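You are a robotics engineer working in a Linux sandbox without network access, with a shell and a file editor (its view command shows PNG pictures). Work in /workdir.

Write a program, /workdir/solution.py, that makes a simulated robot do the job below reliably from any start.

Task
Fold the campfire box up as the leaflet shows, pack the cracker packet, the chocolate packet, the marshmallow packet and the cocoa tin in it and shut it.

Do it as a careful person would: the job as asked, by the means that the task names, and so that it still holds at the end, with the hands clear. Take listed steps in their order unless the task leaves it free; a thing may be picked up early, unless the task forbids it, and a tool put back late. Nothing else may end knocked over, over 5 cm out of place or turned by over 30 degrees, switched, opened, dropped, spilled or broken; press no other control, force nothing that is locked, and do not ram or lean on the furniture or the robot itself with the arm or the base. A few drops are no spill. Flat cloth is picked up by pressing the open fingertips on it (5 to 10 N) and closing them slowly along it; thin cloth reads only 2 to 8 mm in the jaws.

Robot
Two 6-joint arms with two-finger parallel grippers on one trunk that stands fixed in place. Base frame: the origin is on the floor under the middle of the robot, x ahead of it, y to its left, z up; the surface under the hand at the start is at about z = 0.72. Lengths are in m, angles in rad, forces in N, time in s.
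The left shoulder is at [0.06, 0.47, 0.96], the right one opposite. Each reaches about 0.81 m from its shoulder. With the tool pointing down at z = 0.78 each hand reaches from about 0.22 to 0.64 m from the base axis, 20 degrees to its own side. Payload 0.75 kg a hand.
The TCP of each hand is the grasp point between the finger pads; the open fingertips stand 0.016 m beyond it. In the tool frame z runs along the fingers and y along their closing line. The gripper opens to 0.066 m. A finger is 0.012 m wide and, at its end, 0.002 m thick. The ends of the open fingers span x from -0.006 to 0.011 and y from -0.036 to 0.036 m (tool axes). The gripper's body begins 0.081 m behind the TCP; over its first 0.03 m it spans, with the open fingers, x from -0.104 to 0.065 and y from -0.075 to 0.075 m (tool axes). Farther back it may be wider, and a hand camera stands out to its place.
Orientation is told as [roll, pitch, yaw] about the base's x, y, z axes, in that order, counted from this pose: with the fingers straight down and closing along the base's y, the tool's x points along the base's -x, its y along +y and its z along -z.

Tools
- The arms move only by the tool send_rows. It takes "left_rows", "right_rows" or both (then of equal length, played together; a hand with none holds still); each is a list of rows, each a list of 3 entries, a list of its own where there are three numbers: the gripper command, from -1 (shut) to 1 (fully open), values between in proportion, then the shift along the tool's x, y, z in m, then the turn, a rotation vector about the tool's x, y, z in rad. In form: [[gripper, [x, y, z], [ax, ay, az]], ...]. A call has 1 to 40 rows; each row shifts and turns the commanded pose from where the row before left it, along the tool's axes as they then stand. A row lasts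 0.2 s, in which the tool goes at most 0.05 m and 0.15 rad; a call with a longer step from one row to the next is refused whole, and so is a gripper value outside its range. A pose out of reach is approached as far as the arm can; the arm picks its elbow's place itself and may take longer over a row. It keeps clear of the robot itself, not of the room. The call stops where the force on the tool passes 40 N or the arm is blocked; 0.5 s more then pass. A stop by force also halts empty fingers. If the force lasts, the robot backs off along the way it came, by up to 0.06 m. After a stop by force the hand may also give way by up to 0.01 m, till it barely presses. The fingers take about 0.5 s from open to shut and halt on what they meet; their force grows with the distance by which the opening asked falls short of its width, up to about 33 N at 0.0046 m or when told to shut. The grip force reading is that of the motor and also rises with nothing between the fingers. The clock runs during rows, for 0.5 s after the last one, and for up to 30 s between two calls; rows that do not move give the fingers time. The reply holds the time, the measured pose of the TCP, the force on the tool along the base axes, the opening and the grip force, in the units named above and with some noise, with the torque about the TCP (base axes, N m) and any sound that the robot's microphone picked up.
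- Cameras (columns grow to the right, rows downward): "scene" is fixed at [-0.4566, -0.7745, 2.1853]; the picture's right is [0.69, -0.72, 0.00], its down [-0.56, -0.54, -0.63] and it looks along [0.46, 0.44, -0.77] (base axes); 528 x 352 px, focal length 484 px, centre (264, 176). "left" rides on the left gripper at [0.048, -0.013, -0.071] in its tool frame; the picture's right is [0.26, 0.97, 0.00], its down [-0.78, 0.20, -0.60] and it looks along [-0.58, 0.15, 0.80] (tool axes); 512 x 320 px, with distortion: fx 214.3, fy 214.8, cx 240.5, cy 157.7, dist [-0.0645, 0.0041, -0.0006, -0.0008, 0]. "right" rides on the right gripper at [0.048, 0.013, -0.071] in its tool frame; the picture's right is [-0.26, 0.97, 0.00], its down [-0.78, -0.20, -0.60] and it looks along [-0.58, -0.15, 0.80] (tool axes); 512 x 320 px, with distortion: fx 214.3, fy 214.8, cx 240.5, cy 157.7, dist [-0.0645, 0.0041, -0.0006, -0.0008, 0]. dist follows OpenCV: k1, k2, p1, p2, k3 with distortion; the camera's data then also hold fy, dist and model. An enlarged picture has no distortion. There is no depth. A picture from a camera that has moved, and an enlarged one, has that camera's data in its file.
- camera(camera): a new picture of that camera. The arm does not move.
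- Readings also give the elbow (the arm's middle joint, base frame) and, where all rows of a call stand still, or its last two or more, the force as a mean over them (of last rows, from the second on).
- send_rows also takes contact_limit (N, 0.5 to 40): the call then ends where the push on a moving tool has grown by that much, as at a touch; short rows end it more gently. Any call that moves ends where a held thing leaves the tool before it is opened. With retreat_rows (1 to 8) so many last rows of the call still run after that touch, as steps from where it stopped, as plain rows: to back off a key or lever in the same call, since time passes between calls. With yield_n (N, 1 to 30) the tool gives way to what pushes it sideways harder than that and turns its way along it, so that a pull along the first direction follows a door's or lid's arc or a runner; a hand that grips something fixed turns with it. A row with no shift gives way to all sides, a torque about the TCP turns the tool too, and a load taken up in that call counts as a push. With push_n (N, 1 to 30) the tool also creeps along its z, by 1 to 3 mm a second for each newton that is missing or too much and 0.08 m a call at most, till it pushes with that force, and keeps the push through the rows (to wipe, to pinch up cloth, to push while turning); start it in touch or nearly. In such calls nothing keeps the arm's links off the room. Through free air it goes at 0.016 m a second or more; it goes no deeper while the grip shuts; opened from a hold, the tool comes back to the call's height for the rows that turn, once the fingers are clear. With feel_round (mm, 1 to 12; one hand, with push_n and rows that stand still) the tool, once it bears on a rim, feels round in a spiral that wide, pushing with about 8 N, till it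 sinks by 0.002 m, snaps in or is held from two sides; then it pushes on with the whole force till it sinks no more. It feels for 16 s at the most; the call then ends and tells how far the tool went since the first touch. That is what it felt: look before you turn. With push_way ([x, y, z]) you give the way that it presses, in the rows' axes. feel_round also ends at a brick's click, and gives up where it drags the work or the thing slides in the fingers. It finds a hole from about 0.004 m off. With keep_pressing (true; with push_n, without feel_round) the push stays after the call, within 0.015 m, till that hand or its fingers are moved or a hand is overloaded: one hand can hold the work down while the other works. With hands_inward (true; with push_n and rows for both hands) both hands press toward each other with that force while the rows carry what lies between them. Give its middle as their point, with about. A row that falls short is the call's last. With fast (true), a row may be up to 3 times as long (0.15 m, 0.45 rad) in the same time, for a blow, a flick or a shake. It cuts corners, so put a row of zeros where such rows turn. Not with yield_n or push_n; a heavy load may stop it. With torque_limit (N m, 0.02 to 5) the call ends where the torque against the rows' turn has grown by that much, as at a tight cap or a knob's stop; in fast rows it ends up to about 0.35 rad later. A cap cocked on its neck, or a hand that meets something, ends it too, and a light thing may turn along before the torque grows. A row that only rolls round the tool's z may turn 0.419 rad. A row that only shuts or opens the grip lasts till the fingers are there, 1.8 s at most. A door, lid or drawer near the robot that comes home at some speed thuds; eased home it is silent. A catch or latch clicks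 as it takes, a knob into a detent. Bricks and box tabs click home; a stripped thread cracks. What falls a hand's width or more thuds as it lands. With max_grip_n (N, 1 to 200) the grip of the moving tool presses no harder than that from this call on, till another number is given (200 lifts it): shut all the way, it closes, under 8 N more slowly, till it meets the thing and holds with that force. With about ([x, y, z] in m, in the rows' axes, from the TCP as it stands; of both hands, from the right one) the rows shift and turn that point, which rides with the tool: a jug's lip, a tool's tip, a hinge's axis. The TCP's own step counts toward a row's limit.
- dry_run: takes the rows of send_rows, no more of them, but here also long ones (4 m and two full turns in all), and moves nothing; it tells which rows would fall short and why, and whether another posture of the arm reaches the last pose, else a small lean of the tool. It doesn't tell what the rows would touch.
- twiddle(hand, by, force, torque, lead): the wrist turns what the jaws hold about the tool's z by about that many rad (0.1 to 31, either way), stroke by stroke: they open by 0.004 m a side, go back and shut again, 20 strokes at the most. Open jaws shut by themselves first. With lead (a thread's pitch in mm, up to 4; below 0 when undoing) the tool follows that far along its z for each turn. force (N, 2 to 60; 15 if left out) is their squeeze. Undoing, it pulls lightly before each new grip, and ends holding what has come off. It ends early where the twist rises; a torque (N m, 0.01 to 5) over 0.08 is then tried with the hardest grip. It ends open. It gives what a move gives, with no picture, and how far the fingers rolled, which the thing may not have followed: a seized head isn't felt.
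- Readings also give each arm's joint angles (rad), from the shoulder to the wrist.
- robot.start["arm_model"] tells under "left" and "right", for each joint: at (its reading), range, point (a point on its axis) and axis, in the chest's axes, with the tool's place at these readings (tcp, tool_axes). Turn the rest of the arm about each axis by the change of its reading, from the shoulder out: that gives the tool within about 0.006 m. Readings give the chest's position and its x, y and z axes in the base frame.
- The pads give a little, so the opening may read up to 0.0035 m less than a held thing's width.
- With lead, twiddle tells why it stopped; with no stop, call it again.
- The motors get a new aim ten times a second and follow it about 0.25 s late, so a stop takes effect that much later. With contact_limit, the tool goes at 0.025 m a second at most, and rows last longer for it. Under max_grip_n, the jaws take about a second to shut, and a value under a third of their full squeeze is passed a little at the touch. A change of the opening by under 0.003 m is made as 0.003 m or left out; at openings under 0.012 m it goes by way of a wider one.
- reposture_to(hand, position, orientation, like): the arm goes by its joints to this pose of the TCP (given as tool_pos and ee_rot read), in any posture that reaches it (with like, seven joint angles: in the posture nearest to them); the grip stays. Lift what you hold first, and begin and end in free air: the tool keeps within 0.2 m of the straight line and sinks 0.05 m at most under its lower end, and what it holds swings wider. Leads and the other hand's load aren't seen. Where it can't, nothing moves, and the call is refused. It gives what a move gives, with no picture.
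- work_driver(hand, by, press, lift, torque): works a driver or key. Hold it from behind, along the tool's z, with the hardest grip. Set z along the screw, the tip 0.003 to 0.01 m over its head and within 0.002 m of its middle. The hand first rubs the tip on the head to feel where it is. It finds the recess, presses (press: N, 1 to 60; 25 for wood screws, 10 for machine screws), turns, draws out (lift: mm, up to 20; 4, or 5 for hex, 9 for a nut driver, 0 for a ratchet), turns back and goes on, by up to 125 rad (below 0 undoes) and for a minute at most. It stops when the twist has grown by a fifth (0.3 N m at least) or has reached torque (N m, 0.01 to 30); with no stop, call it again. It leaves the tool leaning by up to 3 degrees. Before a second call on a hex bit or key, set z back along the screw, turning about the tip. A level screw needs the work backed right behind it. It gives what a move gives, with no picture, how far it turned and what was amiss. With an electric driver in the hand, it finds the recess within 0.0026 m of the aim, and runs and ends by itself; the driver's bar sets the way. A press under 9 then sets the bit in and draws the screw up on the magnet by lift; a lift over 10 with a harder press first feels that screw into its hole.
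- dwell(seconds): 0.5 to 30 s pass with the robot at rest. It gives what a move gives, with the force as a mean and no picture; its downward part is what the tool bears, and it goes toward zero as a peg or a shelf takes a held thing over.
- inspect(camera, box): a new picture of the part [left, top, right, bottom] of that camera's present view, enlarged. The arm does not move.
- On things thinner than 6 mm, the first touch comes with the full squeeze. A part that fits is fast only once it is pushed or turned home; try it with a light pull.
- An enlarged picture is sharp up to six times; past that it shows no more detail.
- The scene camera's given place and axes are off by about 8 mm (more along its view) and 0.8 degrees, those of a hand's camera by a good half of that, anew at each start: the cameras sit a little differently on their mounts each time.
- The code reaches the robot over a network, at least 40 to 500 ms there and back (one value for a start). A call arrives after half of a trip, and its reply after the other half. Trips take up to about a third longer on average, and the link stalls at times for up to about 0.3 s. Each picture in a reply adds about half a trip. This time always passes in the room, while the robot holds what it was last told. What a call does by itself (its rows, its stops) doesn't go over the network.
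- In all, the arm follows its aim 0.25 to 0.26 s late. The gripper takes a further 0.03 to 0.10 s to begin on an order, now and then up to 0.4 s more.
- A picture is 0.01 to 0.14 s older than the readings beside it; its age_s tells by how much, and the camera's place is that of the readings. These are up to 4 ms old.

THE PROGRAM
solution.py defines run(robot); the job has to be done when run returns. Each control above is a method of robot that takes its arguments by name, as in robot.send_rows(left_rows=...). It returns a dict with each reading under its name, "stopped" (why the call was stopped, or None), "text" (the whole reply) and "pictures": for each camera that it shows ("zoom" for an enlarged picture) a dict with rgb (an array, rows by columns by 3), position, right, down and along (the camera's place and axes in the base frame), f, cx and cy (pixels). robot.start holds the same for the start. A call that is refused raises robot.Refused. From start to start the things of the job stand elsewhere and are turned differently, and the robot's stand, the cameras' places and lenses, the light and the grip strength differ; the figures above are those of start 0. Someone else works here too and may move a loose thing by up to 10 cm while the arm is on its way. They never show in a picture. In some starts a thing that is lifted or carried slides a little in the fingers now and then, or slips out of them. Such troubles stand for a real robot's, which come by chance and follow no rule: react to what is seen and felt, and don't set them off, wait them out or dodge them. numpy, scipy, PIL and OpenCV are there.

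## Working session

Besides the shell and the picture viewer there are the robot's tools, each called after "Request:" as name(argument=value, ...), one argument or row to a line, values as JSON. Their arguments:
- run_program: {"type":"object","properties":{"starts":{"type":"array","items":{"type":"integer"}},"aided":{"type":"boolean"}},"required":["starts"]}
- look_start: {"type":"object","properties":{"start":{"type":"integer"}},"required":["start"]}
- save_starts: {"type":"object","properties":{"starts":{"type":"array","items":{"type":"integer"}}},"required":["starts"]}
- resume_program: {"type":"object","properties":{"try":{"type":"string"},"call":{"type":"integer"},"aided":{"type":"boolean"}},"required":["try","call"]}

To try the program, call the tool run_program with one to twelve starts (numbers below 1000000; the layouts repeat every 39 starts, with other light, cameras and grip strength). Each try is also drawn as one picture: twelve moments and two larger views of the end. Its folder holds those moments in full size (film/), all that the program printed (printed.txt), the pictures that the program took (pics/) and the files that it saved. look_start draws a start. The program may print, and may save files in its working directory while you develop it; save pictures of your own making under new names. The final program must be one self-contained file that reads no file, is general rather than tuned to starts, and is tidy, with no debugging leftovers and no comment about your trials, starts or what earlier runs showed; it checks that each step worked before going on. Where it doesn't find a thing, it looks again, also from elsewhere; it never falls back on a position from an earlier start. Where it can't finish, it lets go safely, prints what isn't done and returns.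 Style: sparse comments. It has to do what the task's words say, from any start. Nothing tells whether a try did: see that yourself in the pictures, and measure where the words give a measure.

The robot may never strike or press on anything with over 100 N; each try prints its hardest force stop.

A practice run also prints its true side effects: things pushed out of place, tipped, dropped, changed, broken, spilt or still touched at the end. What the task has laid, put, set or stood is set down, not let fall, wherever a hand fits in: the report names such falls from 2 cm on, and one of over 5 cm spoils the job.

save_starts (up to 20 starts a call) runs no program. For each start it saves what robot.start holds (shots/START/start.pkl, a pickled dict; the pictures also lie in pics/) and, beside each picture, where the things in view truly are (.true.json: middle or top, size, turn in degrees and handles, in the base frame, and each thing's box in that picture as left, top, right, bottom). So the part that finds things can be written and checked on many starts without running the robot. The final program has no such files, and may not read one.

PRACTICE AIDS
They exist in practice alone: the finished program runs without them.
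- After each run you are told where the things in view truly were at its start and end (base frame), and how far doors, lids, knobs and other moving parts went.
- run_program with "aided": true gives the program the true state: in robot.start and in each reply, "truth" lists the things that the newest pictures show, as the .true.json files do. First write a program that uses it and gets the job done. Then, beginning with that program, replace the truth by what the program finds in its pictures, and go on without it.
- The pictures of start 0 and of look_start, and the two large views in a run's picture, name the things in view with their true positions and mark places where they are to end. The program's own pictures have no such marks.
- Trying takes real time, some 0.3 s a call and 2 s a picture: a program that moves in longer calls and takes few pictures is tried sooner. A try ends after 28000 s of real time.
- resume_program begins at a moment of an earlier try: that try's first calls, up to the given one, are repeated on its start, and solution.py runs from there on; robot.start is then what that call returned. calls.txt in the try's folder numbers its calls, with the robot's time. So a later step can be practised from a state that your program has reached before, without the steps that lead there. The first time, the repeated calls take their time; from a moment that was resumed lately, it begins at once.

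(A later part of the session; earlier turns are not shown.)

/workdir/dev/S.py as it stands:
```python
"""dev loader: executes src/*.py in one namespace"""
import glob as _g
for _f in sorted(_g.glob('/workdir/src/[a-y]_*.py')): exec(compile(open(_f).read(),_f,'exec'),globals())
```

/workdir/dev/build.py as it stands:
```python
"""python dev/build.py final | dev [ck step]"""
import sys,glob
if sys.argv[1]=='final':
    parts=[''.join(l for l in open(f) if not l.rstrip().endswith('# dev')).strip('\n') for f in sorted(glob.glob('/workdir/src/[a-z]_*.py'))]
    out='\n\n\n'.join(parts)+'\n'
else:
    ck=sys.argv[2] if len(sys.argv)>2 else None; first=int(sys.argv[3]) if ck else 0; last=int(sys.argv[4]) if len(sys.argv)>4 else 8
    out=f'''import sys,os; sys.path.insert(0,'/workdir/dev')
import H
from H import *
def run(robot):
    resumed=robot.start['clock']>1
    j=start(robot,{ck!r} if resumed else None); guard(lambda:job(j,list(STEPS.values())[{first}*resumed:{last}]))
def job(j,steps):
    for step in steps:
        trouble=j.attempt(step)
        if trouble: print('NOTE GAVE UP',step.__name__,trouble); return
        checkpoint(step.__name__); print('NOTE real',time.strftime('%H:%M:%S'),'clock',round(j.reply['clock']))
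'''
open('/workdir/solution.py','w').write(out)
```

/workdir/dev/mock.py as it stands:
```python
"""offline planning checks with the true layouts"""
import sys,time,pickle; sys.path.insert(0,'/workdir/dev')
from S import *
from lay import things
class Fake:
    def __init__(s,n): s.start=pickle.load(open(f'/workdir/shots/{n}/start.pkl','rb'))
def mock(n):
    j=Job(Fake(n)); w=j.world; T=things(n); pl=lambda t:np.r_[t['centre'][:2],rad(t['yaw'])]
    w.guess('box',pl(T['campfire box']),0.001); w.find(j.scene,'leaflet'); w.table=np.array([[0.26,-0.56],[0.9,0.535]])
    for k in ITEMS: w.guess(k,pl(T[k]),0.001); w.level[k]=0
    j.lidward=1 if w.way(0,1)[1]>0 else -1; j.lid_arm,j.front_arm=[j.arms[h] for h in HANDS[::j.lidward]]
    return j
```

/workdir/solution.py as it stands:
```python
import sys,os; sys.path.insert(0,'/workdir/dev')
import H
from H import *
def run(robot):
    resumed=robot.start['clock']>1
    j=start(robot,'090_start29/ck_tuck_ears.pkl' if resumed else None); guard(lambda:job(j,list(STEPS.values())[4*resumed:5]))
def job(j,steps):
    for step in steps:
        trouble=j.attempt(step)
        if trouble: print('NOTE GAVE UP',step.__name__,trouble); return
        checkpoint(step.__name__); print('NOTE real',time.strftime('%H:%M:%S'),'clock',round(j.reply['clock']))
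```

```bash
cd /workdir; sed -n '1128,1160p' runs/090_start10/out.txt | sed -E 's/ e\[[^]]*\]//g; s/ T[-0-9.]+//; s/ (lbe|rbe|lfe|rfe|ls|rs|lw|rw|lf|llw|rlw|fw|iw|wt|bw)=[-0-9]+//g' | cut -c1-190; echo ....; sed -n '802,826p' runs/090_start37/out.txt | sed -E 's/ e\[[^]]*\]//g; s/ T[-0-9.]+//; s/ (lbe|rbe|lfe|rfe|ls|rs|lw|rw|lf|llw|rlw|fw|iw|wt|bw)=[-0-9]+//g' | cut -c1-190
```

```text
#1111 2312 trace l[-42 -32 23] F[-5 12 2] o51 b[4 3 -0]  
#1112 2313 trace l[-44 -30 21] F[2 -6 1] o51 b[4 3 -0]  
#1113 grip o57.0 S0 Fz1 b[4 3 -0]  
#1114 2315 trace l[-43 -33 32] F[1 -1 -5] o57 b[4 3 -0]  
#1115 2317 trace l[-45 -28 43] F[6 -12 -4] o57 b[4 3 -0]  
#1116 2318 trace l[-44 -31 79] F[1 -3 -5] o57 b[4 3 -0]  
NOTE refutes 259 267
  VIEW 1117 left ok n26 1.00 front=90 top=90 inner=89 flap=58 | b[4 4 -0]
  VIEW 1119 left ok n40 0.98 cracker packet err[-4 -3 -0] | b[4 4 -0]
  VIEW 1119 left BAD n0 0.00 cocoa tin err[-7 -2 38] | b[4 4 -0]
  VIEW 1119 left BAD n19 1.00 chocolate packet err[-5 -3 -0] | b[4 4 -0]
  VIEW 1119 left ok n47 1.00 marshmallow packet err[-3 -3 0] | b[3 4 -0]
#1120 2327 travel:park l[-327 211 231] F[1 -5 1] o57 b[3 4 -0]  
  VIEW 1121 scene ok n306 0.98 front=90 top=90 inner=89 flap=58 | b[4 4 -0]
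  VIEW 1121 scene ok n25 0.89 cracker packet err[1 -4 -1] | b[4 4 -0]
  VIEW 1121 scene BAD n18 0.90 cocoa tin err[-7 -3 38] | b[4 4 -0]
  VIEW 1121 scene ok n33 0.92 chocolate packet err[-4 -4 -0] | b[4 4 -0]
  VIEW 1121 scene ok n36 0.88 marshmallow packet err[-4 -5 0] | b[4 4 -0]
NOTE trouble fill Failed('the things do not lie clear of the lid')
  VIEW 1122 scene ok n310 0.99 front=90 top=90 inner=89 flap=58 | b[4 4 -0]
#1123 2334 travel:pick l[-11 35 88] F[-6 10 0] o62 b[4 4 -0]  
  VIEW 1124 left ok n47 0.85 cracker packet err[4 -3 -1] | b[4 4 -0]
#1125 2337 pick l[-12 36 49] F[-1 2 3] o62 b[4 4 -0]  
  VIEW 1126 left ok n48 0.86 cracker packet err[3 -3 -1] | b[4 4 -0]
#1127 2338 trace l[-12 35 45] F[1 -0 3] o62 b[4 4 -0]  
#1128 2339 trace l[-12 36 36] F[1 1 1] o62 b[4 4 -0]  
#1129 2340 trace l[-14 35 30] F[1 -0 1] o62 b[4 4 -0]  
#1130 2341 trace l[-15 36 19] F[-6 8 4] o62 b[4 4 -0]  
#1131 grip o52.9 S4 Fz3 b[4 4 -0]  
#1132 2345 move l[-12 34 85] F[2 -2 -5] o53 b[4 4 -0]  
#1133 2347 move l[-23 36 84] F[8 -12 -4] o53 b[4 4 -0]  
NOTE refutes 176 184
  VIEW 1134 left ok n34 0.94 front=90 top=90 inner=89 flap=58 | b[4 5 -0]
....
NOTE real 22:50:17 clock 1851
#788 1856 travel:shift l A[-10.0 74.3 -0.0] B[47.8 74.3] o57.8 S0 F[6 11 1] b[3 -0 -0]  
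  VIEW 789 left ok n47 1.00 front=90 top=90 inner=89 flap=57 | b[3 -0 -1]
#790 1860 shift l A[-9.8 32.2 0.0] B[12.6 32.2] o22.4 S0 F[7 11 2] b[3 -0 -1]  
#791 1862 shift l A[11.1 32.0 -0.2] B[13.0 31.9] o1.9 S20 F[-4 -6 6] b[-9 12 0]  
#792 1863 unpinch l A[-0.6 32.0 -0.2] B[1.3 31.9] o1.9 S20 F[-3 -5 0] b[3 0 0]  
#793 1866 unpinch l A[-13.1 73.9 -0.1] B[45.2 73.7] o58.3 S0 F[-1 -1 -4] b[2 0 0]  
  VIEW 794 left ok n49 1.00 front=90 top=90 inner=89 flap=57 | b[3 -2 0]
#795 1873 travel:park l[-96 587 213] F[5 2 0] o58 b[3 -2 0]  
#796 1880 travel:pick r[294 -356 82] F[-15 -1 1] o66 b[3 -2 0]  
  VIEW 797 right ok n56 1.00 cracker packet err[-3 -2 -0] | b[3 -2 0]
NOTE trouble fill Failed('no pose within reach')
#798 grip o65.9 S0 Fz2 b[3 -2 0]  
#799 1884 withdraw r[286 -367 128] F[12 1 -3] o66 b[3 -2 0]  
#800 1890 travel:park r[-89 -572 212] F[6 -2 0] o66 b[3 -2 0]  
  VIEW 801 scene ok n281 0.97 front=90 top=90 inner=89 flap=57 | b[2 -0 1]
  VIEW 802 scene ok n71 0.76 cracker packet err[-3 -1 1] | b[3 -1 0]
#803 1899 travel:pick r[301 -357 80] F[-11 -1 1] o66 b[3 -1 0]  
  VIEW 804 right ok n80 1.00 cracker packet err[-4 2 -0] | b[3 -1 0]
#805 1902 pick r[299 -356 48] F[-10 0 4] o66 b[3 -1 0]  
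  VIEW 806 right ok n80 1.00 cracker packet err[-3 1 -0] | b[3 -1 0]
#807 1904 trace r[300 -356 43] F[-10 -0 4] o66 b[3 -1 0]  
#808 1905 trace r[301 -356 34] F[-10 -0 4] o66 b[3 -1 0]  
#809 1906 trace r[301 -356 28] F[-7 -0 4] o66 b[3 -1 0]  
#810 1908 trace r[299 -356 16] F[-10 -1 4] o66 b[3 -1 0]  
```

```bash
cd /workdir; python dev/fuzz.py "[0,3]" 0.03 2>&1 | tail -5; python dev/build.py final; wc solution.py; python -m pyflakes solution.py 2>&1 | head; grep -n "print(" solution.py; grep -n "#" solution.py; awk 'length>140' solution.py | wc -l
```

```text
0/0  759 calls
NOTE trouble raise_sides Stopped('x')
NOTE trouble tuck_ears Slipped('x')
NOTE trouble lock_front Slipped('x')
3/3  868 calls
 1886 11671 94126 solution.py
python3.13: No module named pyflakes
1884:            print(f'Stopped: {trouble}. Not done: {", ".join(list(STEPS)[done:])}.')
1886:    print('The box is folded, packed and shut.')
1262:            # A leaning side springs back on release and shoves the box inward.
1542:# Each item's x and y in the box (mm), clear of where the wings come down, and the x at which it has most room to go in.
3
```

```bash
cd /workdir; cat src/a_geo.py src/b_shapes.py src/c_view.py src/d_fit.py
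```

```text
from contextlib import suppress
from functools import lru_cache, partial
from itertools import product

import cv2
import numpy as np
from scipy.optimize import least_squares
from scipy.spatial import cKDTree
from scipy.spatial.transform import Rotation

HANDS = ('left', 'right')
TABLE = 0.72
UP = np.array([0, 0, 1.0])
DOWN_AXES = np.diag([-1.0, 1, -1])
TIP, TIP_X = 0.016, 0.0039
rad = np.radians


class Failed(Exception):
    pass


def rv(v):
    return cv2.Rodrigues(np.asarray(v, float))[0]


def rotvec(R):
    return Rotation.from_matrix(R).as_rotvec()


def ry(a):
    c, s = np.cos(a), np.sin(a)
    return np.array([[c, 0, s], [0, 1, 0], [-s, 0, c]])


def rz(a):
    c, s = np.cos(a), np.sin(a)
    return np.array([[c, -s, 0], [s, c, 0], [0, 0, 1]])


def cs(degrees):
    return np.cos(rad(degrees)), np.sin(rad(degrees))


def unit(v):
    v = np.asarray(v, float)
    return v / (np.linalg.norm(v, axis=-1, keepdims=True) + 1e-12)


def wrap(a):
    return (a + np.pi) % (2 * np.pi) - np.pi


def frame(z, x):
    z = unit(z)
    x = unit(np.asarray(x, float) - z * (z @ x))
    return np.stack([x, np.cross(z, x), z], 1)


UPPER, CRANK, FORE, HAND = 0.3, 0.0596, 0.3, 0.1997 + TIP
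LOW = np.array([-3.05, -1.81, 0.035, -3.05, -1.83, -3.05])
HIGH = np.array([3.05, 1.22, 3.1, 3.05, 2.19, 3.05])
STIFFNESS = np.array([65, 210, 300, 45, 60, 30.0])
FLEX = np.array([0, 0.002, 0.003, 0.035, 0.03, 0])


class Kin:
    """Poses are those of the point between the fingertips."""

    def __init__(self, shoulder):
        self.S = np.array(shoulder, float)

    def chain(self, q):
        A0 = rz(q[0])
        A1 = A0 @ ry(q[1])
        A2 = A1 @ ry(q[2])
        A3 = A2 @ rz(q[3])
        R = A3 @ ry(q[4]) @ rz(q[5])
        elbow = self.S + A1 @ [CRANK, 0, UPPER]
        wrist = elbow + A2[:, 2] * FORE
        return (wrist + R[:, 2] * HAND, R, np.array([self.S, self.S, elbow, wrist, wrist, wrist]),
                np.array([UP, A0[:, 1], A0[:, 1], A2[:, 2], A3[:, 1], R[:, 2]]))

    def fk(self, q):
        return self.chain(q)[:2]

    def levers(self, q):
        """The tip's motion per joint, and each joint's lever to the hand's weight."""
        p, R, points, axes = self.chain(q)
        return np.cross(axes, p - points), -np.cross(axes, p - 0.136 * R[:, 2] - points)[:, 2]

    def true(self, q, error):
        """The middle of the fingertips' ends, given the arm's six joint offsets and the shift of its shoulder."""
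        p, R = self.fk(q + error[:6] + FLEX * self.levers(q)[1])
        return p + error[6:9] + TIP_X * R[:, 0], R

    def solve(self, p, R, error, near=None):
        q = self.ik(p - error[6:9] - TIP_X * R[:, 0], R, near)
        return q - error[:6] - FLEX * self.levers(q)[1]

    def ik(self, p, R, near=None):
        w = p - R[:, 2] * HAND - self.S
        u, k = np.hypot(UPPER, CRANK), np.arctan2(CRANK, UPPER)
        e = np.arccos(np.clip((w @ w - u * u - FORE ** 2) / (2 * u * FORE), -1, 1))
        q0, q2 = np.arctan2(w[1], w[0]), e + k
        q1 = np.arctan2(np.hypot(w[0], w[1]), w[2]) - np.arctan2(FORE * np.sin(e), u + FORE * np.cos(e)) - k
        M = (rz(q0) @ ry(q1 + q2)).T @ R
        q = np.array([q0, q1, q2, np.arctan2(M[1, 2], M[0, 2]), np.arccos(np.clip(M[2, 2], -1, 1)),
                      np.arctan2(M[2, 1], -M[2, 0])])
        if near is None:
            return q
        flipped = np.r_[q[:3], q[3] + np.pi, -q[4], q[5] + np.pi]
        return min((near + wrap(c - near) for c in (q, flipped)), key=lambda c: np.abs(c - near).sum())
CARD = 0.003


class Solid:
    """A convex prism, given by its outline in mm, with points along its edges."""

    def __init__(self, outline, height, step=0.006):
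        v = np.array(outline, float) / 1000
        if np.sum(v[:, 0] * np.roll(v[:, 1], -1) - v[:, 1] * np.roll(v[:, 0], -1)) < 0:
            v = v[::-1]
        e = np.roll(v, -1, 0) - v
        self.outline, self.height = v, height
        out = np.c_[unit(e)[:, ::-1] * [1, -1], np.zeros(len(v))]
        self.normals = np.vstack([out, UP, -UP])
        self.offsets = np.r_[(out[:, :2] * v).sum(1), height, 0]
        rows = []
        for i in range(len(v)):
            a, b = np.r_[v[i], 0], np.r_[v[i] + e[i], 0]
            edges = [(a + UP * height, b + UP * height, out[i], UP), (a, b, out[i], -UP)]
            if height > 2 * CARD:
                edges.append((a, a + UP * height, out[i], out[i - 1]))
            for p, q, m, n in edges:
                count = max(1, round(np.linalg.norm(q - p) / step))
                rows += [(p + (q - p) * (k + 0.5) / count, unit(q - p), m, n) for k in range(count)]
        self.points, self.tangents, self.face1, self.face2 = np.array(rows).transpose(1, 0, 2)

    def rim(self, eye):
        sight = eye - self.points
        return (sight * self.face1).sum(1) * (sight * self.face2).sum(1) < 0

    def hit(self, eye, rays, within):
        rate = rays @ self.normals.T
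        t = (self.offsets - self.normals @ eye) / np.where(rate == 0, 1e-12, rate)
        return np.where(rate < 0, t, 0).max(1).clip(0) < np.where(rate >= 0, t, within).min(1)


def both(half):
    return half + [(-x, y) for x, y in half[::-1]]


def make_panels():
    """name: (solid, parent, point on the crease, way from the crease to the free edge), flat, lid toward +y."""
    table = {
        'base': (both([(91.5, -86.7), (91.5, 86.6)]), None, (0, 0), (0, 0)),
        'front': (both([(93.5, -136.6), (93.5, -86.7)]), 'base', (0, -86.7), (0, -1)),
        'top': (both([(89.5, -143.4), (89.5, -136.6)]), 'front', (0, -136.6), (0, -1)),
        'inner': (both([(86.5, -191), (89.5, -143.4)]), 'top', (0, -143.4), (0, -1)),
        'back': (both([(91.7, 86.6), (91.7, 136.6)]), 'base', (0, 86.6), (0, 1)),
        'lid': (both([(87, 136.6), (87, 299.5)]), 'back', (0, 136.6), (0, 1)),
        'flap': (both([(82.5, 299.5), (70.5, 341.5)]), 'lid', (0, 299.5), (0, 1)),
    }
    wing = [(87, 143.5), (93, 146), (103, 151.5), (112, 161), (120, 174), (129, 189), (129, 277), (87, 293)]
    for s in (-1, 1):
        for name, outline, parent, crease, way in (
                ('side', [(91.5, -83.3), (141.7, -83.3), (141.7, 83.3), (91.5, 83.3)], 'base', (91.5, 0), (s, 0)),
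                ('front ear', [(95, -83.3), (140.3, -83.3), (140.3, -122.5), (130, -142.5), (95, -142.5)],
                 ('side', s), (0, -83.3), (0, -1)),
                ('back ear', [(95, 83.3), (140.3, 83.3), (140.3, 121.5), (130, 141), (95, 141)],
                 ('side', s), (0, 83.3), (0, 1)),
                ('wing', wing, 'lid', (87, 0), (s, 0)),
                ('tab', [(34, -191), (67, -191), (67, -194), (34, -194)], 'inner', (0, 0), (0, 0))):
            table[name, s] = ([(s * x, y) for x, y in outline], parent, (s * crease[0], crease[1]), way)
    return {name: (Solid(outline, CARD), parent, np.r_[np.array(crease) / 1000, CARD / 2], np.r_[way, 0.0])
            for name, (outline, parent, crease, way) in table.items()}


PANELS = make_panels()
CREASES = [name for name, panel in PANELS.items() if panel[3].any()]


def pose_panels(place, angles):
    poses = {None: (np.r_[place[:2], TABLE], rz(place[2]))}
    angle = dict(zip(CREASES, angles))
    for name, (_, parent, crease, way) in PANELS.items():
        p, R = poses[parent]
        if angle.get(name):
            Q = R @ rv(np.array([way[1], -way[0], 0]) * angle[name])
            p, R = p + (R - Q) @ crease, Q
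        poses[name] = p, R
    return [(PANELS[name][0], *poses[name]) for name in PANELS]


class Item:
    def __init__(self, length, width, height, round_=False):
        self.length, self.width, self.height, self.round = length / 1000, width / 1000, height / 1000, round_
        outline = ([np.multiply(cs(a), width / 2) for a in range(0, 360, 18)] if round_
                   else both([(length / 2, -width / 2), (length / 2, width / 2)]))
        self.solid = Solid(outline, self.height, 0.004)


ITEMS = {'cracker packet': Item(105, 54, 28), 'chocolate packet': Item(90, 40, 18),
         'marshmallow packet': Item(58, 52, 28), 'cocoa tin': Item(45, 45, 28, True)}
def sample(image, uv):
    flat = uv.reshape(-1, uv.shape[-2], 2).astype('f4')
    out = cv2.remap(image, flat[..., 0], flat[..., 1], cv2.INTER_LINEAR)
    return out.reshape(uv.shape[:-1] + image.shape[2:])


def corners(box):
    return np.stack(np.meshgrid(*np.transpose(box)), -1).reshape(-1, 3)


class View:
    """A picture without distortion; hand and q tell where a hand's camera was."""

    def __init__(self, picture, gain, hand=None, q=None):
        self.hand, self.q = hand, q
        self.eye = np.array(picture['position'], float)
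        self.axes = frame(picture['along'], picture['right'])
        self.f, self.centre = picture['f'], np.array([picture['cx'], picture['cy']], float)
        rgb = np.asarray(picture['rgb'], 'f4')
        if picture.get('dist') is not None:
            matrix = lambda fy: np.array([[self.f, 0, self.centre[0]], [0, fy, self.centre[1]], [0, 0, 1]])
            given = matrix(picture.get('fy', self.f))
            self.centre = self.centre + (30, 20)
            maps = cv2.initUndistortRectifyMap(given, np.array(picture['dist'], float), None, matrix(self.f),
                                               (rgb.shape[1] + 60, rgb.shape[0] + 40), cv2.CV_32FC1)
            rgb = cv2.remap(rgb, *maps, cv2.INTER_CUBIC)
        self.rgb = (cv2.GaussianBlur(rgb, (0, 0), 0.7) * gain).clip(0, 255 * gain.min()).astype('f4')

    def mask(self, bodies, camera):
        """Blacks out convex bodies, each given by its corners."""
        mask = np.zeros(self.rgb.shape[:2], 'u1')
        for body in bodies:
            cv2.fillConvexPoly(mask, cv2.convexHull(np.int32(self.project(body, camera).clip(-2000, 2000))), 1)
        self.rgb[mask > 0] = 0

    def pixels(self, local):
        return local[..., :2] / np.maximum(local[..., 2:], 1e-3) * self.f + self.centre

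    def project(self, points, camera):
        return self.pixels((points - camera[0]) @ camera[1])

    def rays(self, uv, camera):
        return np.concatenate([(uv - self.centre) / self.f, np.ones(uv.shape[:-1] + (1,))], -1) @ camera[1].T

    def inside(self, uv, border=3):
        return ((uv > border) & (uv < np.array(self.rgb.shape[1::-1]) - border)).all(-1)


def covered(solids, eye, rays, within=np.inf):
    return np.any([np.zeros(len(rays))] + [solid.hit((eye - p) @ R, rays @ R, within) for solid, p, R in solids], 0)


def silhouette(view, camera, solids, screens):
    """Which edge points of the solids stand against the background, and their outward normals in the picture."""
    rim = np.concatenate([solid.rim((camera[0] - p) @ R) for solid, p, R in solids])
    points = edge_points(solids)
    tangents = np.vstack([solid.tangents @ R.T for solid, _, R in solids])
    outward = np.vstack([(solid.face1 + solid.face2) @ R.T for solid, _, R in solids])
    uv = view.project(points, camera)
    along = view.project(points + tangents * 1e-3, camera) - uv
    index = np.flatnonzero(rim & view.inside(uv) & (np.linalg.norm(along, axis=1) > 0.05)
                           & ((points - camera[0]) @ camera[1][:, 2] > 0.03))
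    uv, normal = uv[index], unit(along[index])[:, ::-1] * [1, -1]
    normal *= np.sign(((view.project(points[index] + outward[index] * 1e-4, camera) - uv) * normal).sum(1))[:, None]
    others = solids + [screen for screen in screens if screen[0].height > CARD]
    free = ~np.any([covered(others, camera[0], view.rays(uv + normal * d, camera)) for d in (1, 5)], 0)
    free &= ~covered(screens, camera[0], points[index] + UP * 0.002 - camera[0], 0.98)
    return index[free], normal[free]


def edge_points(solids):
    return np.vstack([solid.points @ R.T + p for solid, p, R in solids])


def finger_outline(opening):
    """Points on the fingertips' silhouettes in tool axes, the edges' directions and points within the fingers."""
    rows = []
    for s in (-1, 1):
        half = opening * 500 - 0.4
        for a, b, count in (((8.9, 0, 0), (-1.1, 0, 0), 5), ((-1.1, 0, 0), (-10.9, 3.4, -20), 8),
                            ((8.9, 2.1, 0), (13.3, 10, -20), 8)):
            a, b, within = (np.add(v, (0, half, 0)) * (1, s, 1) / 1000 for v in (a, b, (1, 2, -8)))
            rows += [(a + (b - a) * t, unit(b - a), within) for t in np.linspace(0.2, 0.8 if count == 5 else 1, count)]
    return np.array(rows).transpose(1, 0, 2)


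def find_mount(view, tip, axes, opening):
    """The camera's true place in tool axes, from where the open fingertips show, and the misfit in pixels."""
    points, tangents, within = finger_outline(opening)
    given, turn = (view.eye - tip) @ axes, axes.T @ view.axes
    bright = view.rgb.max(2)
    pixels = lambda p, m: view.project(p, (given + m[:3], turn @ rv([0, 0, m[3]])))
    m, prior = np.zeros(4), np.array([0.005, 0.005, 0.005, 0.006])
    for reach in (4, 3, 2, 2):
        uv = pixels(points, m)
        normal = unit(pixels(points + tangents * 1e-3, m) - uv)[:, ::-1] * [1, -1]
        normal *= np.sign(((uv - pixels(within, m)) * normal).sum(1))[:, None]
        if reach == 4:
            shifts = np.mgrid[-30:31, -30:31].reshape(2, -1).T[:, None]
            level = np.log(bright + 25)
            for part in np.split(np.arange(len(uv)), 2):
                at, n = uv[part] + shifts, 3 * normal[part]
                uv[part] += shifts[(sample(level, at + n) - sample(level, at - n)).clip(-1, 0.5).mean(1).argmax()]
        steps = np.arange(-reach, reach + 0.1, 0.25)
        profile = sample(bright, uv[:, None] + steps[:, None] * normal[:, None])
        rise = profile[:, 4:] - profile[:, :-4]
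        seen, clear = uv + normal * steps[rise.argmax(1) + 2][:, None], rise.max(1) > 6
        misfit = lambda m: ((pixels(points, m) - seen) * normal).sum(1)[clear]
        m = least_squares(lambda m: np.r_[misfit(m) / 0.4, m / prior], m, loss='soft_l1', x_scale=prior).x
    return given + m[:3], turn @ rv([0, 0, m[3]]), np.sqrt((np.sum(misfit(m) ** 2) + (~clear).sum()) / len(clear))
def hues(rgb):
    r, g, b = np.moveaxis(rgb + 2, -1, 0)
    return np.log(r / g), np.log(b / g), g


def looks_like(thing, rgb):
    red, blue, level = hues(rgb)
    return (level > 14) & {
        'table': lambda: (blue - red > 0.18) & (blue > -0.05),
        'box': lambda: (level > 32) & (np.abs(red - 0.24) < 0.16) & (np.abs(blue + 0.38) < 0.24),
        'leaflet': lambda: (level > 110) & (np.abs(red) < 0.14) & (np.abs(blue + 0.05) < 0.19) & (blue - red < 0.14),
        'marshmallow packet': lambda: (level > 90) & (np.abs(red) < 0.12) & (np.abs(blue) < 0.16) & (blue - red < 0.18),
        'cracker packet': lambda: (blue < -0.68) & (np.abs(red - 0.27) < 0.2),
        'chocolate packet': lambda: (red > 0.55) & (blue > -0.4),
        'cocoa tin': lambda: (red < -0.1) & (blue < -0.12)}[thing]()


def ahead(profiles, steps):
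    return np.roll(profiles, -steps, 1)


def card_edges(rgb):
    """Along each profile: how clearly card gives way to the blue table or the red floor, and whether it is one of these."""
    r, g, b = np.moveaxis(rgb + 2, -1, 0)
    hue, tan = np.stack(hues(rgb)[:2], -1), looks_like('box', rgb) & (r > 45)
    own = np.median(hue[tan], 0) if tan.sum() > 50 else np.array([0.24, -0.38])
    card = (r > 24) & (np.abs(hue - own) < np.add((0.1, 0.16), 1.5 / r[..., None])).all(-1)
    table, floor = b > 1.08 * r + 2, (hue - own > (0.19, -0.03)).all(-1) & (r > 45)
    blue, red = b - r * np.exp(own[1] - own[0]), r - g * np.exp(own[0])
    rise = sum((ahead(more, 2) - ahead(more, -2)) / (ahead(level, 5) + 30) * ahead(ground, 5)
               for more, level, ground in ((blue, b, table), (red, g, floor)))
    return rise * ahead(card, -6), (card | table | floor) & (np.maximum(r, b) > 50)


def item_edges(rgb):
    """Along each profile: how clearly something else gives way to table or card, and whether it can be told."""
    ground, shown = looks_like('table', rgb) | looks_like('box', rgb), rgb.max(-1) > 1
    rise = np.linalg.norm(ahead(rgb, 2) - ahead(rgb, -2), axis=-1) / (rgb.max(-1) + 30)
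    (red, blue, level), clear = hues(rgb), ahead(shown, 6) & ahead(shown, -7)
    shade = (blue > red + 0.04) & (level < 150) | (level < 36) & (red > 0.05) & (red < 0.55) & (blue < -0.1)
    return rise * ahead(ground | shade, 5) * ~ahead(ground, -6) * clear, clear


def fit(view, scene, mean, cov, edges, screens, noise=0.0005):
    """Moves the state, within its covariance, till the silhouette of scene(state) lies on the picture's edges.

    Returns the state, its covariance, the number of points matched and the number in sight."""
    value, axes = np.linalg.eigh(cov)
    root = (axes * np.sqrt(value.clip(0)))[:, value > 1e-10]
    rng = np.random.default_rng(0)
    w, spread = np.zeros(root.shape[1]), np.eye(root.shape[1])
    for stage in range(4):
        camera, solids = scene(mean + root @ w)
        index, normal = silhouette(view, camera, solids, screens)
        if len(index) < 8:
            return mean, cov, 0, 1
        points = edge_points(solids)[index]
        uv = view.project(points, camera)
        J = []
        for column in root.T:
            c, s = scene(mean + root @ w + column * 1e-3)
            J.append(((view.project(edge_points(s)[index], c) - uv) * normal).sum(1) * 1e3)
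        J = np.array(J).T
        sigma = np.hypot(0.5, noise * view.f / ((points - camera[0]) @ camera[1][:, 2]))
        reach = np.clip(3 * np.sqrt(((J @ spread) * J).sum(1)) + 3 * sigma + 2, 4, 60)
        steps = np.arange(-int(reach.max()) - 4, int(reach.max()) + 4.1, 0.5)
        rise, known = edges(sample(view.rgb, uv[:, None] + steps[:, None] * normal[:, None]))
        before, after = ahead(rise, -1), ahead(rise, 1)
        strength = rise * (rise > before) * (rise >= after) * (np.abs(steps) < reach[:, None])
        at = steps + 0.25 * ((after - before) / (2 * rise - before - after + 1e-9)).clip(-1, 1)
        best = np.argsort(-strength, 1)[:, :3]
        peaks = np.where(np.take_along_axis(strength, best, 1) > 0.08, np.take_along_axis(at, best, 1), 1e3)
        peaks += (J @ w)[:, None]
        weight = min(1, 25 / len(index))
        if stage < 2:
            for _ in range(7):
                draws = w + rng.standard_normal((500, len(w))) @ np.linalg.cholesky(spread + 1e-9 * np.eye(len(w))).T
                width = np.sqrt(((J @ spread) * J).sum(1) / 2 + 4 * sigma ** 2)
                off = np.abs((draws @ J.T)[..., None] - peaks).min(2) / width
                cost = 6 * weight * (off ** 2 / (1 + off ** 2)).sum(1) + 0.15 * (draws ** 2).sum(1)
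                elite = draws[np.argsort(cost)[:50]]
                w, spread = elite.mean(0), 0.25 * spread + 0.75 * np.cov(elite.T)
        for scale in (6, 4, 3, 2, 2):
            target = peaks[np.arange(len(peaks)), np.abs(peaks - (J @ w)[:, None]).argmin(1)]
            off = (target - J @ w) / sigma
            trust = weight / sigma ** 2 / (1 + (off / scale) ** 2) ** 2
            posterior = np.linalg.inv(np.eye(len(w)) + J.T * trust @ J)
            w = posterior @ J.T @ (trust * target)
        spread = 0.15 * np.eye(len(w)) + posterior if stage == 0 else posterior
    matched = int((np.abs(off) < 2.5).sum())
    sight = (known[:, np.abs(steps) <= 4].mean(1) > 0.6) | (np.abs(off) < 2.5)
    view.trace = uv, normal, index, off, sigma, sight  # dev
    return mean + root @ w, root @ posterior @ root.T, matched, max(1, sight.sum())
```

Request:
run_program(
  starts=[391,393,395,396,397,399,402,403,404,405,406,408],
)

```text
start 391: the program ran to its end; ended at 2159 s after 1030 calls; force stops 0; side effects: none; picture: runs/092_start391/film.png
truly, at the start (base frame, m): campfire box middle [0.377, 0.015, 0.721], turned 30.0 degrees; cracker packet middle [0.498, -0.342, 0.734], turned -158.0 degrees; campfire box inside top [0.376, 0.017, 0.723], turned 30.0 degrees; chocolate packet middle [0.277, -0.264, 0.729], turned 114.0 degrees; marshmallow packet middle [0.576, 0.421, 0.734], turned 63.0 degrees; cocoa tin middle [0.41, 0.407, 0.734], turned -116.0 degrees; campfire box wall top middle [0.448, -0.106, 0.721], turned to -0.0 degrees (shut 90.0, open 0.0); campfire box front wall middle [0.433, -0.081, 0.721], turned to -0.0 degrees (shut 90.0, open 0.0); campfire box left front ear middle [0.333, -0.141, 0.721], turned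 to -0.0 degrees (shut 90.0, open 0.0); campfire box inner wall middle [0.462, -0.13, 0.721], turned to -0.0 degrees (shut 90.0, open 0.0); campfire box left side middle [0.276, -0.044, 0.721], turned to 0.0 degrees (shut 90.0, open 0.0); campfire box right front ear middle [0.534, -0.023, 0.721], turned to -0.0 degrees (shut 90.0, open 0.0); campfire box right side middle [0.477, 0.074, 0.721], turned to 0.0 degrees (shut 90.0, open 0.0); campfire box right lid wing middle [0.357, 0.26, 0.721], turned to 0.0 degrees (shut 90.0, open 0.0); campfire box lid middle [0.267, 0.204, 0.721], turned to -0.0 degrees (shut 90.0, open 0.0); campfire box right back ear middle [0.421, 0.17, 0.721], turned to 0.0 degrees (shut 90.0, open 0.0)
truly, at the end (base frame, m): campfire box middle [0.402, -0.006, 0.721], turned -1.0 degrees; cracker packet middle [0.377, 0.028, 0.737], turned -180.0 degrees; campfire box inside top [0.402, -0.005, 0.723], turned -1.0 degrees; chocolate packet middle [0.432, -0.035, 0.732], turned 179.0 degrees; cocoa tin middle [0.459, 0.026, 0.737], turned -118.0 degrees; campfire box left back ear middle [0.339, 0.078, 0.747], turned to 89.4 degrees (shut 90.0, open 0.0); campfire box left lid wing middle [0.315, -0.001, 0.752], turned to 92.1 degrees (shut 90.0, open 0.0); long log middle [0.344, -0.89, 0.729], turned 0.0 degrees; campfire box left side middle [0.31, -0.005, 0.747], turned to 89.2 degrees (shut 90.0, open 0.0); campfire box back wall middle [0.403, 0.081, 0.747], turned to 87.5 degrees (shut 90.0, open 0.0); long log middle [0.344, -0.941, 0.729], turned 0.0 degrees; campfire box lid middle [0.402, 0.001, 0.771], turned to 92.6 degrees (shut 90.0, open 0.0); short log middle [0.525, -0.89, 0.729], turned 0.0 degrees
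truly, parts that move: campfire box wall top turns from 90 (shut) to 0 (open) degrees: -0 at the start, -0 to 98.3 on the way, 89.9 at the end; campfire box front wall turns from 90 (shut) to 0 (open) degrees: -0 at the start, -0 to 90.9 on the way, 89.4 at the end; campfire box left front ear turns from 90 (shut) to 0 (open) degrees: -0 at the start, -29.1 to 165.6 on the way, 89.6 at the end; campfire box inner wall turns from 90 (shut) to 0 (open) degrees: -0 at the start, -0 to 109.4 on the way, 89.3 at the end; campfire box left side turns from 90 (shut) to 0 (open) degrees: 0 at the start, 0 to 148.5 on the way, 89.2 at the end; campfire box right front ear turns from 90 (shut) to 0 (open) degrees: -0 at the start, -33.2 to 172 on the way, 89.6 at the end; campfire box right side turns from 90 (shut) to 0 (open) degrees: 0 at the start, 0 to 149.5 on the way, 89.8 at the end; campfire box right lid wing turns from 90 (shut) to 0 (open) degrees: 0 at the start, 0 to 154.1 on the way, 91.5 at the end
The box is folded, packed and shut.

start 393: the program ran to its end; ended at 2143 s after 1083 calls; force stops 0; side effects: none; picture: runs/092_start393/film.png
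truly, at the start (base frame, m): campfire box middle [0.453, 0.069, 0.721], turned 154.0 degrees; cracker packet middle [0.234, -0.292, 0.734], turned 89.0 degrees; campfire box inside top [0.452, 0.067, 0.723], turned 154.0 degrees; chocolate packet middle [0.342, -0.414, 0.729], turned 1.0 degrees; marshmallow packet middle [0.417, 0.332, 0.734], turned -82.0 degrees; cocoa tin middle [0.271, 0.315, 0.734], turned -137.0 degrees; campfire box lid middle [0.359, -0.128, 0.721], turned to 0.0 degrees (shut 90.0, open 0.0); campfire box left lid wing middle [0.454, -0.177, 0.721], turned to 0.0 degrees (shut 90.0, open 0.0); campfire box lid flap middle [0.315, -0.22, 0.721], turned to 0.0 degrees (shut 90.0, open 0.0); campfire box back wall middle [0.405, -0.032, 0.721], turned to -0.0 degrees (shut 90.0, open 0.0); campfire box right lid wing middle [0.262, -0.085, 0.721], turned to 0.0 degrees (shut 90.0, open 0.0); campfire box left back ear middle [0.51, -0.082, 0.721], turned to 0.0 degrees (shut 90.0, open 0.0); campfire box right front ear middle [0.396, 0.22, 0.721], turned to -0.0 degrees (shut 90.0, open 0.0); campfire box right side middle [0.348, 0.119, 0.721], turned to 0.0 degrees (shut 90.0, open 0.0); campfire box right back ear middle [0.3, 0.018, 0.721], turned to 0.0 degrees (shut 90.0, open 0.0); campfire box front wall middle [0.501, 0.17, 0.721], turned to -0.0 degrees (shut 90.0, open 0.0)
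truly, at the end (base frame, m): campfire box right back ear middle [0.338, -0.072, 0.747], turned to 89.4 degrees (shut 90.0, open 0.0); scrap tray middle [0.34, 0.89, 0.731], turned 0.0 degrees; campfire box right lid wing middle [0.313, 0.007, 0.751], turned to 91.7 degrees (shut 90.0, open 0.0); campfire box right side middle [0.308, 0.011, 0.747], turned to 89.7 degrees (shut 90.0, open 0.0); campfire box back wall middle [0.401, -0.075, 0.747], turned to 87.5 degrees (shut 90.0, open 0.0); campfire box lid middle [0.4, 0.006, 0.77], turned to 93.3 degrees (shut 90.0, open 0.0)
truly, parts that move: campfire box lid turns from 90 (shut) to 0 (open) degrees: 0 at the start, -0.1 to 93.3 on the way, 93.3 at the end; campfire box left lid wing turns from 90 (shut) to 0 (open) degrees: 0 at the start, 0 to 158.3 on the way, 94.1 at the end; campfire box lid flap turns from 90 (shut) to 0 (open) degrees: 0 at the start, 0 to 108.9 on the way, 86.4 at the end; campfire box back wall turns from 90 (shut) to 0 (open) degrees: -0 at the start, -0.3 to 90.5 on the way, 87.5 at the end; campfire box right lid wing turns from 90 (shut) to 0 (open) degrees: 0 at the start, 0 to 154.8 on the way, 91.7 at the end; campfire box left back ear turns from 90 (shut) to 0 (open) degrees: 0 at the start, -50.3 to 172 on the way, 89.5 at the end; campfire box right front ear turns from 90 (shut) to 0 (open) degrees: -0 at the start, -38 to 166.5 on the way, 89.6 at the end; campfire box right side turns from 90 (shut) to 0 (open) degrees: 0 at the start, 0 to 150.5 on the way, 89.7 at the end
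The box is folded, packed and shut.

start 395: the program ran to its end; ended at 2285 s after 1173 calls; force stops 0; side effects: none; picture: runs/092_start395/film.png
truly, at the start (base frame, m): campfire box middle [0.352, -0.169, 0.721], turned -13.0 degrees; cracker packet middle [0.537, -0.426, 0.734], turned 85.0 degrees; campfire box inside top [0.352, -0.167, 0.723], turned -13.0 degrees; chocolate packet middle [0.301, -0.465, 0.729], turned 92.0 degrees; marshmallow packet middle [0.475, 0.24, 0.734], turned -66.0 degrees; cocoa tin middle [0.408, 0.334, 0.734], turned 139.0 degrees; campfire box lid middle [0.4, 0.044, 0.721], turned to 0.0 degrees (shut 90.0, open 0.0); campfire box lid flap middle [0.423, 0.143, 0.721], turned to 0.0 degrees (shut 90.0, open 0.0); campfire box right lid wing middle [0.505, 0.023, 0.721], turned to 0.0 degrees (shut 90.0, open 0.0); campfire box left lid wing middle [0.297, 0.071, 0.721], turned to 0.0 degrees (shut 90.0, open 0.0); campfire box back wall middle [0.377, -0.06, 0.721], turned to -0.0 degrees (shut 90.0, open 0.0); campfire box right front ear middle [0.44, -0.305, 0.721], turned to -0.0 degrees (shut 90.0, open 0.0); campfire box right back ear middle [0.49, -0.086, 0.721], turned to 0.0 degrees (shut 90.0, open 0.0); campfire box left back ear middle [0.263, -0.035, 0.721], turned to 0.0 degrees (shut 90.0, open 0.0); campfire box inner wall middle [0.314, -0.333, 0.721], turned to -0.0 degrees (shut 90.0, open 0.0); campfire box wall top middle [0.321, -0.306, 0.721], turned to -0.0 degrees (shut 90.0, open 0.0)
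truly, at the end (base frame, m): campfire box middle [0.404, -0.014, 0.721], turned -1.0 degrees; cracker packet middle [0.38, 0.023, 0.737], turned -178.0 degrees; campfire box inside top [0.404, -0.013, 0.723], turned -1.0 degrees; chocolate packet middle [0.433, -0.041, 0.732], turned 180.0 degrees; cocoa tin middle [0.458, 0.02, 0.737], turned 79.0 degrees
truly, parts that move: campfire box lid turns from 90 (shut) to 0 (open) degrees: 0 at the start, -1.3 to 92.8 on the way, 92.8 at the end; campfire box lid flap turns from 90 (shut) to 0 (open) degrees: 0 at the start, 0 to 113.1 on the way, 86.9 at the end; campfire box right lid wing turns from 90 (shut) to 0 (open) degrees: 0 at the start, 0 to 155.2 on the way, 92.4 at the end; campfire box left lid wing turns from 90 (shut) to 0 (open) degrees: 0 at the start, 0 to 154.2 on the way, 91.7 at the end; campfire box back wall turns from 90 (shut) to 0 (open) degrees: -0 at the start, -0.6 to 90.5 on the way, 87.5 at the end; campfire box right front ear turns from 90 (shut) to 0 (open) degrees: -0 at the start, -71.1 to 172 on the way, 89.6 at the end; campfire box right back ear turns from 90 (shut) to 0 (open) degrees: 0 at the start, -71.4 to 172 on the way, 89.4 at the end; campfire box left back ear turns from 90 (shut) to 0 (open) degrees: 0 at the start, -29.5 to 168 on the way, 89.4 at the end
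The box is folded, packed and shut.

start 396: the program ran to its end; ended at 4141 s after 2192 calls; force stops 0; side effects: none; picture: runs/092_start396/film.png
truly, at the start (base frame, m): campfire box middle [0.332, 0.004, 0.721], turned -21.0 degrees; cracker packet middle [0.589, -0.322, 0.734], turned -29.0 degrees; campfire box inside top [0.333, 0.006, 0.723], turned -21.0 degrees; chocolate packet middle [0.419, -0.282, 0.729], turned 28.0 degrees; marshmallow packet middle [0.315, 0.385, 0.734], turned -87.0 degrees; cocoa tin middle [0.625, 0.285, 0.734], turned -95.0 degrees; campfire box lid middle [0.41, 0.208, 0.721], turned to 0.0 degrees (shut 90.0, open 0.0); campfire box back wall middle [0.372, 0.108, 0.721], turned to -0.0 degrees (shut 90.0, open 0.0); campfire box left lid wing middle [0.312, 0.249, 0.721], turned to 0.0 degrees (shut 90.0, open 0.0); campfire box left back ear middle [0.263, 0.149, 0.721], turned to 0.0 degrees (shut 90.0, open 0.0); campfire box lid flap middle [0.447, 0.303, 0.721], turned to 0.0 degrees (shut 90.0, open 0.0); campfire box right lid wing middle [0.511, 0.173, 0.721], turned to 0.0 degrees (shut 90.0, open 0.0); campfire box right back ear middle [0.481, 0.066, 0.721], turned to 0.0 degrees (shut 90.0, open 0.0); campfire box right front ear middle [0.401, -0.143, 0.721], turned to -0.0 degrees (shut 90.0, open 0.0); campfire box wall top middle [0.282, -0.127, 0.721], turned to -0.0 degrees (shut 90.0, open 0.0); campfire box inner wall middle [0.272, -0.153, 0.721], turned to -0.0 degrees (shut 90.0, open 0.0)
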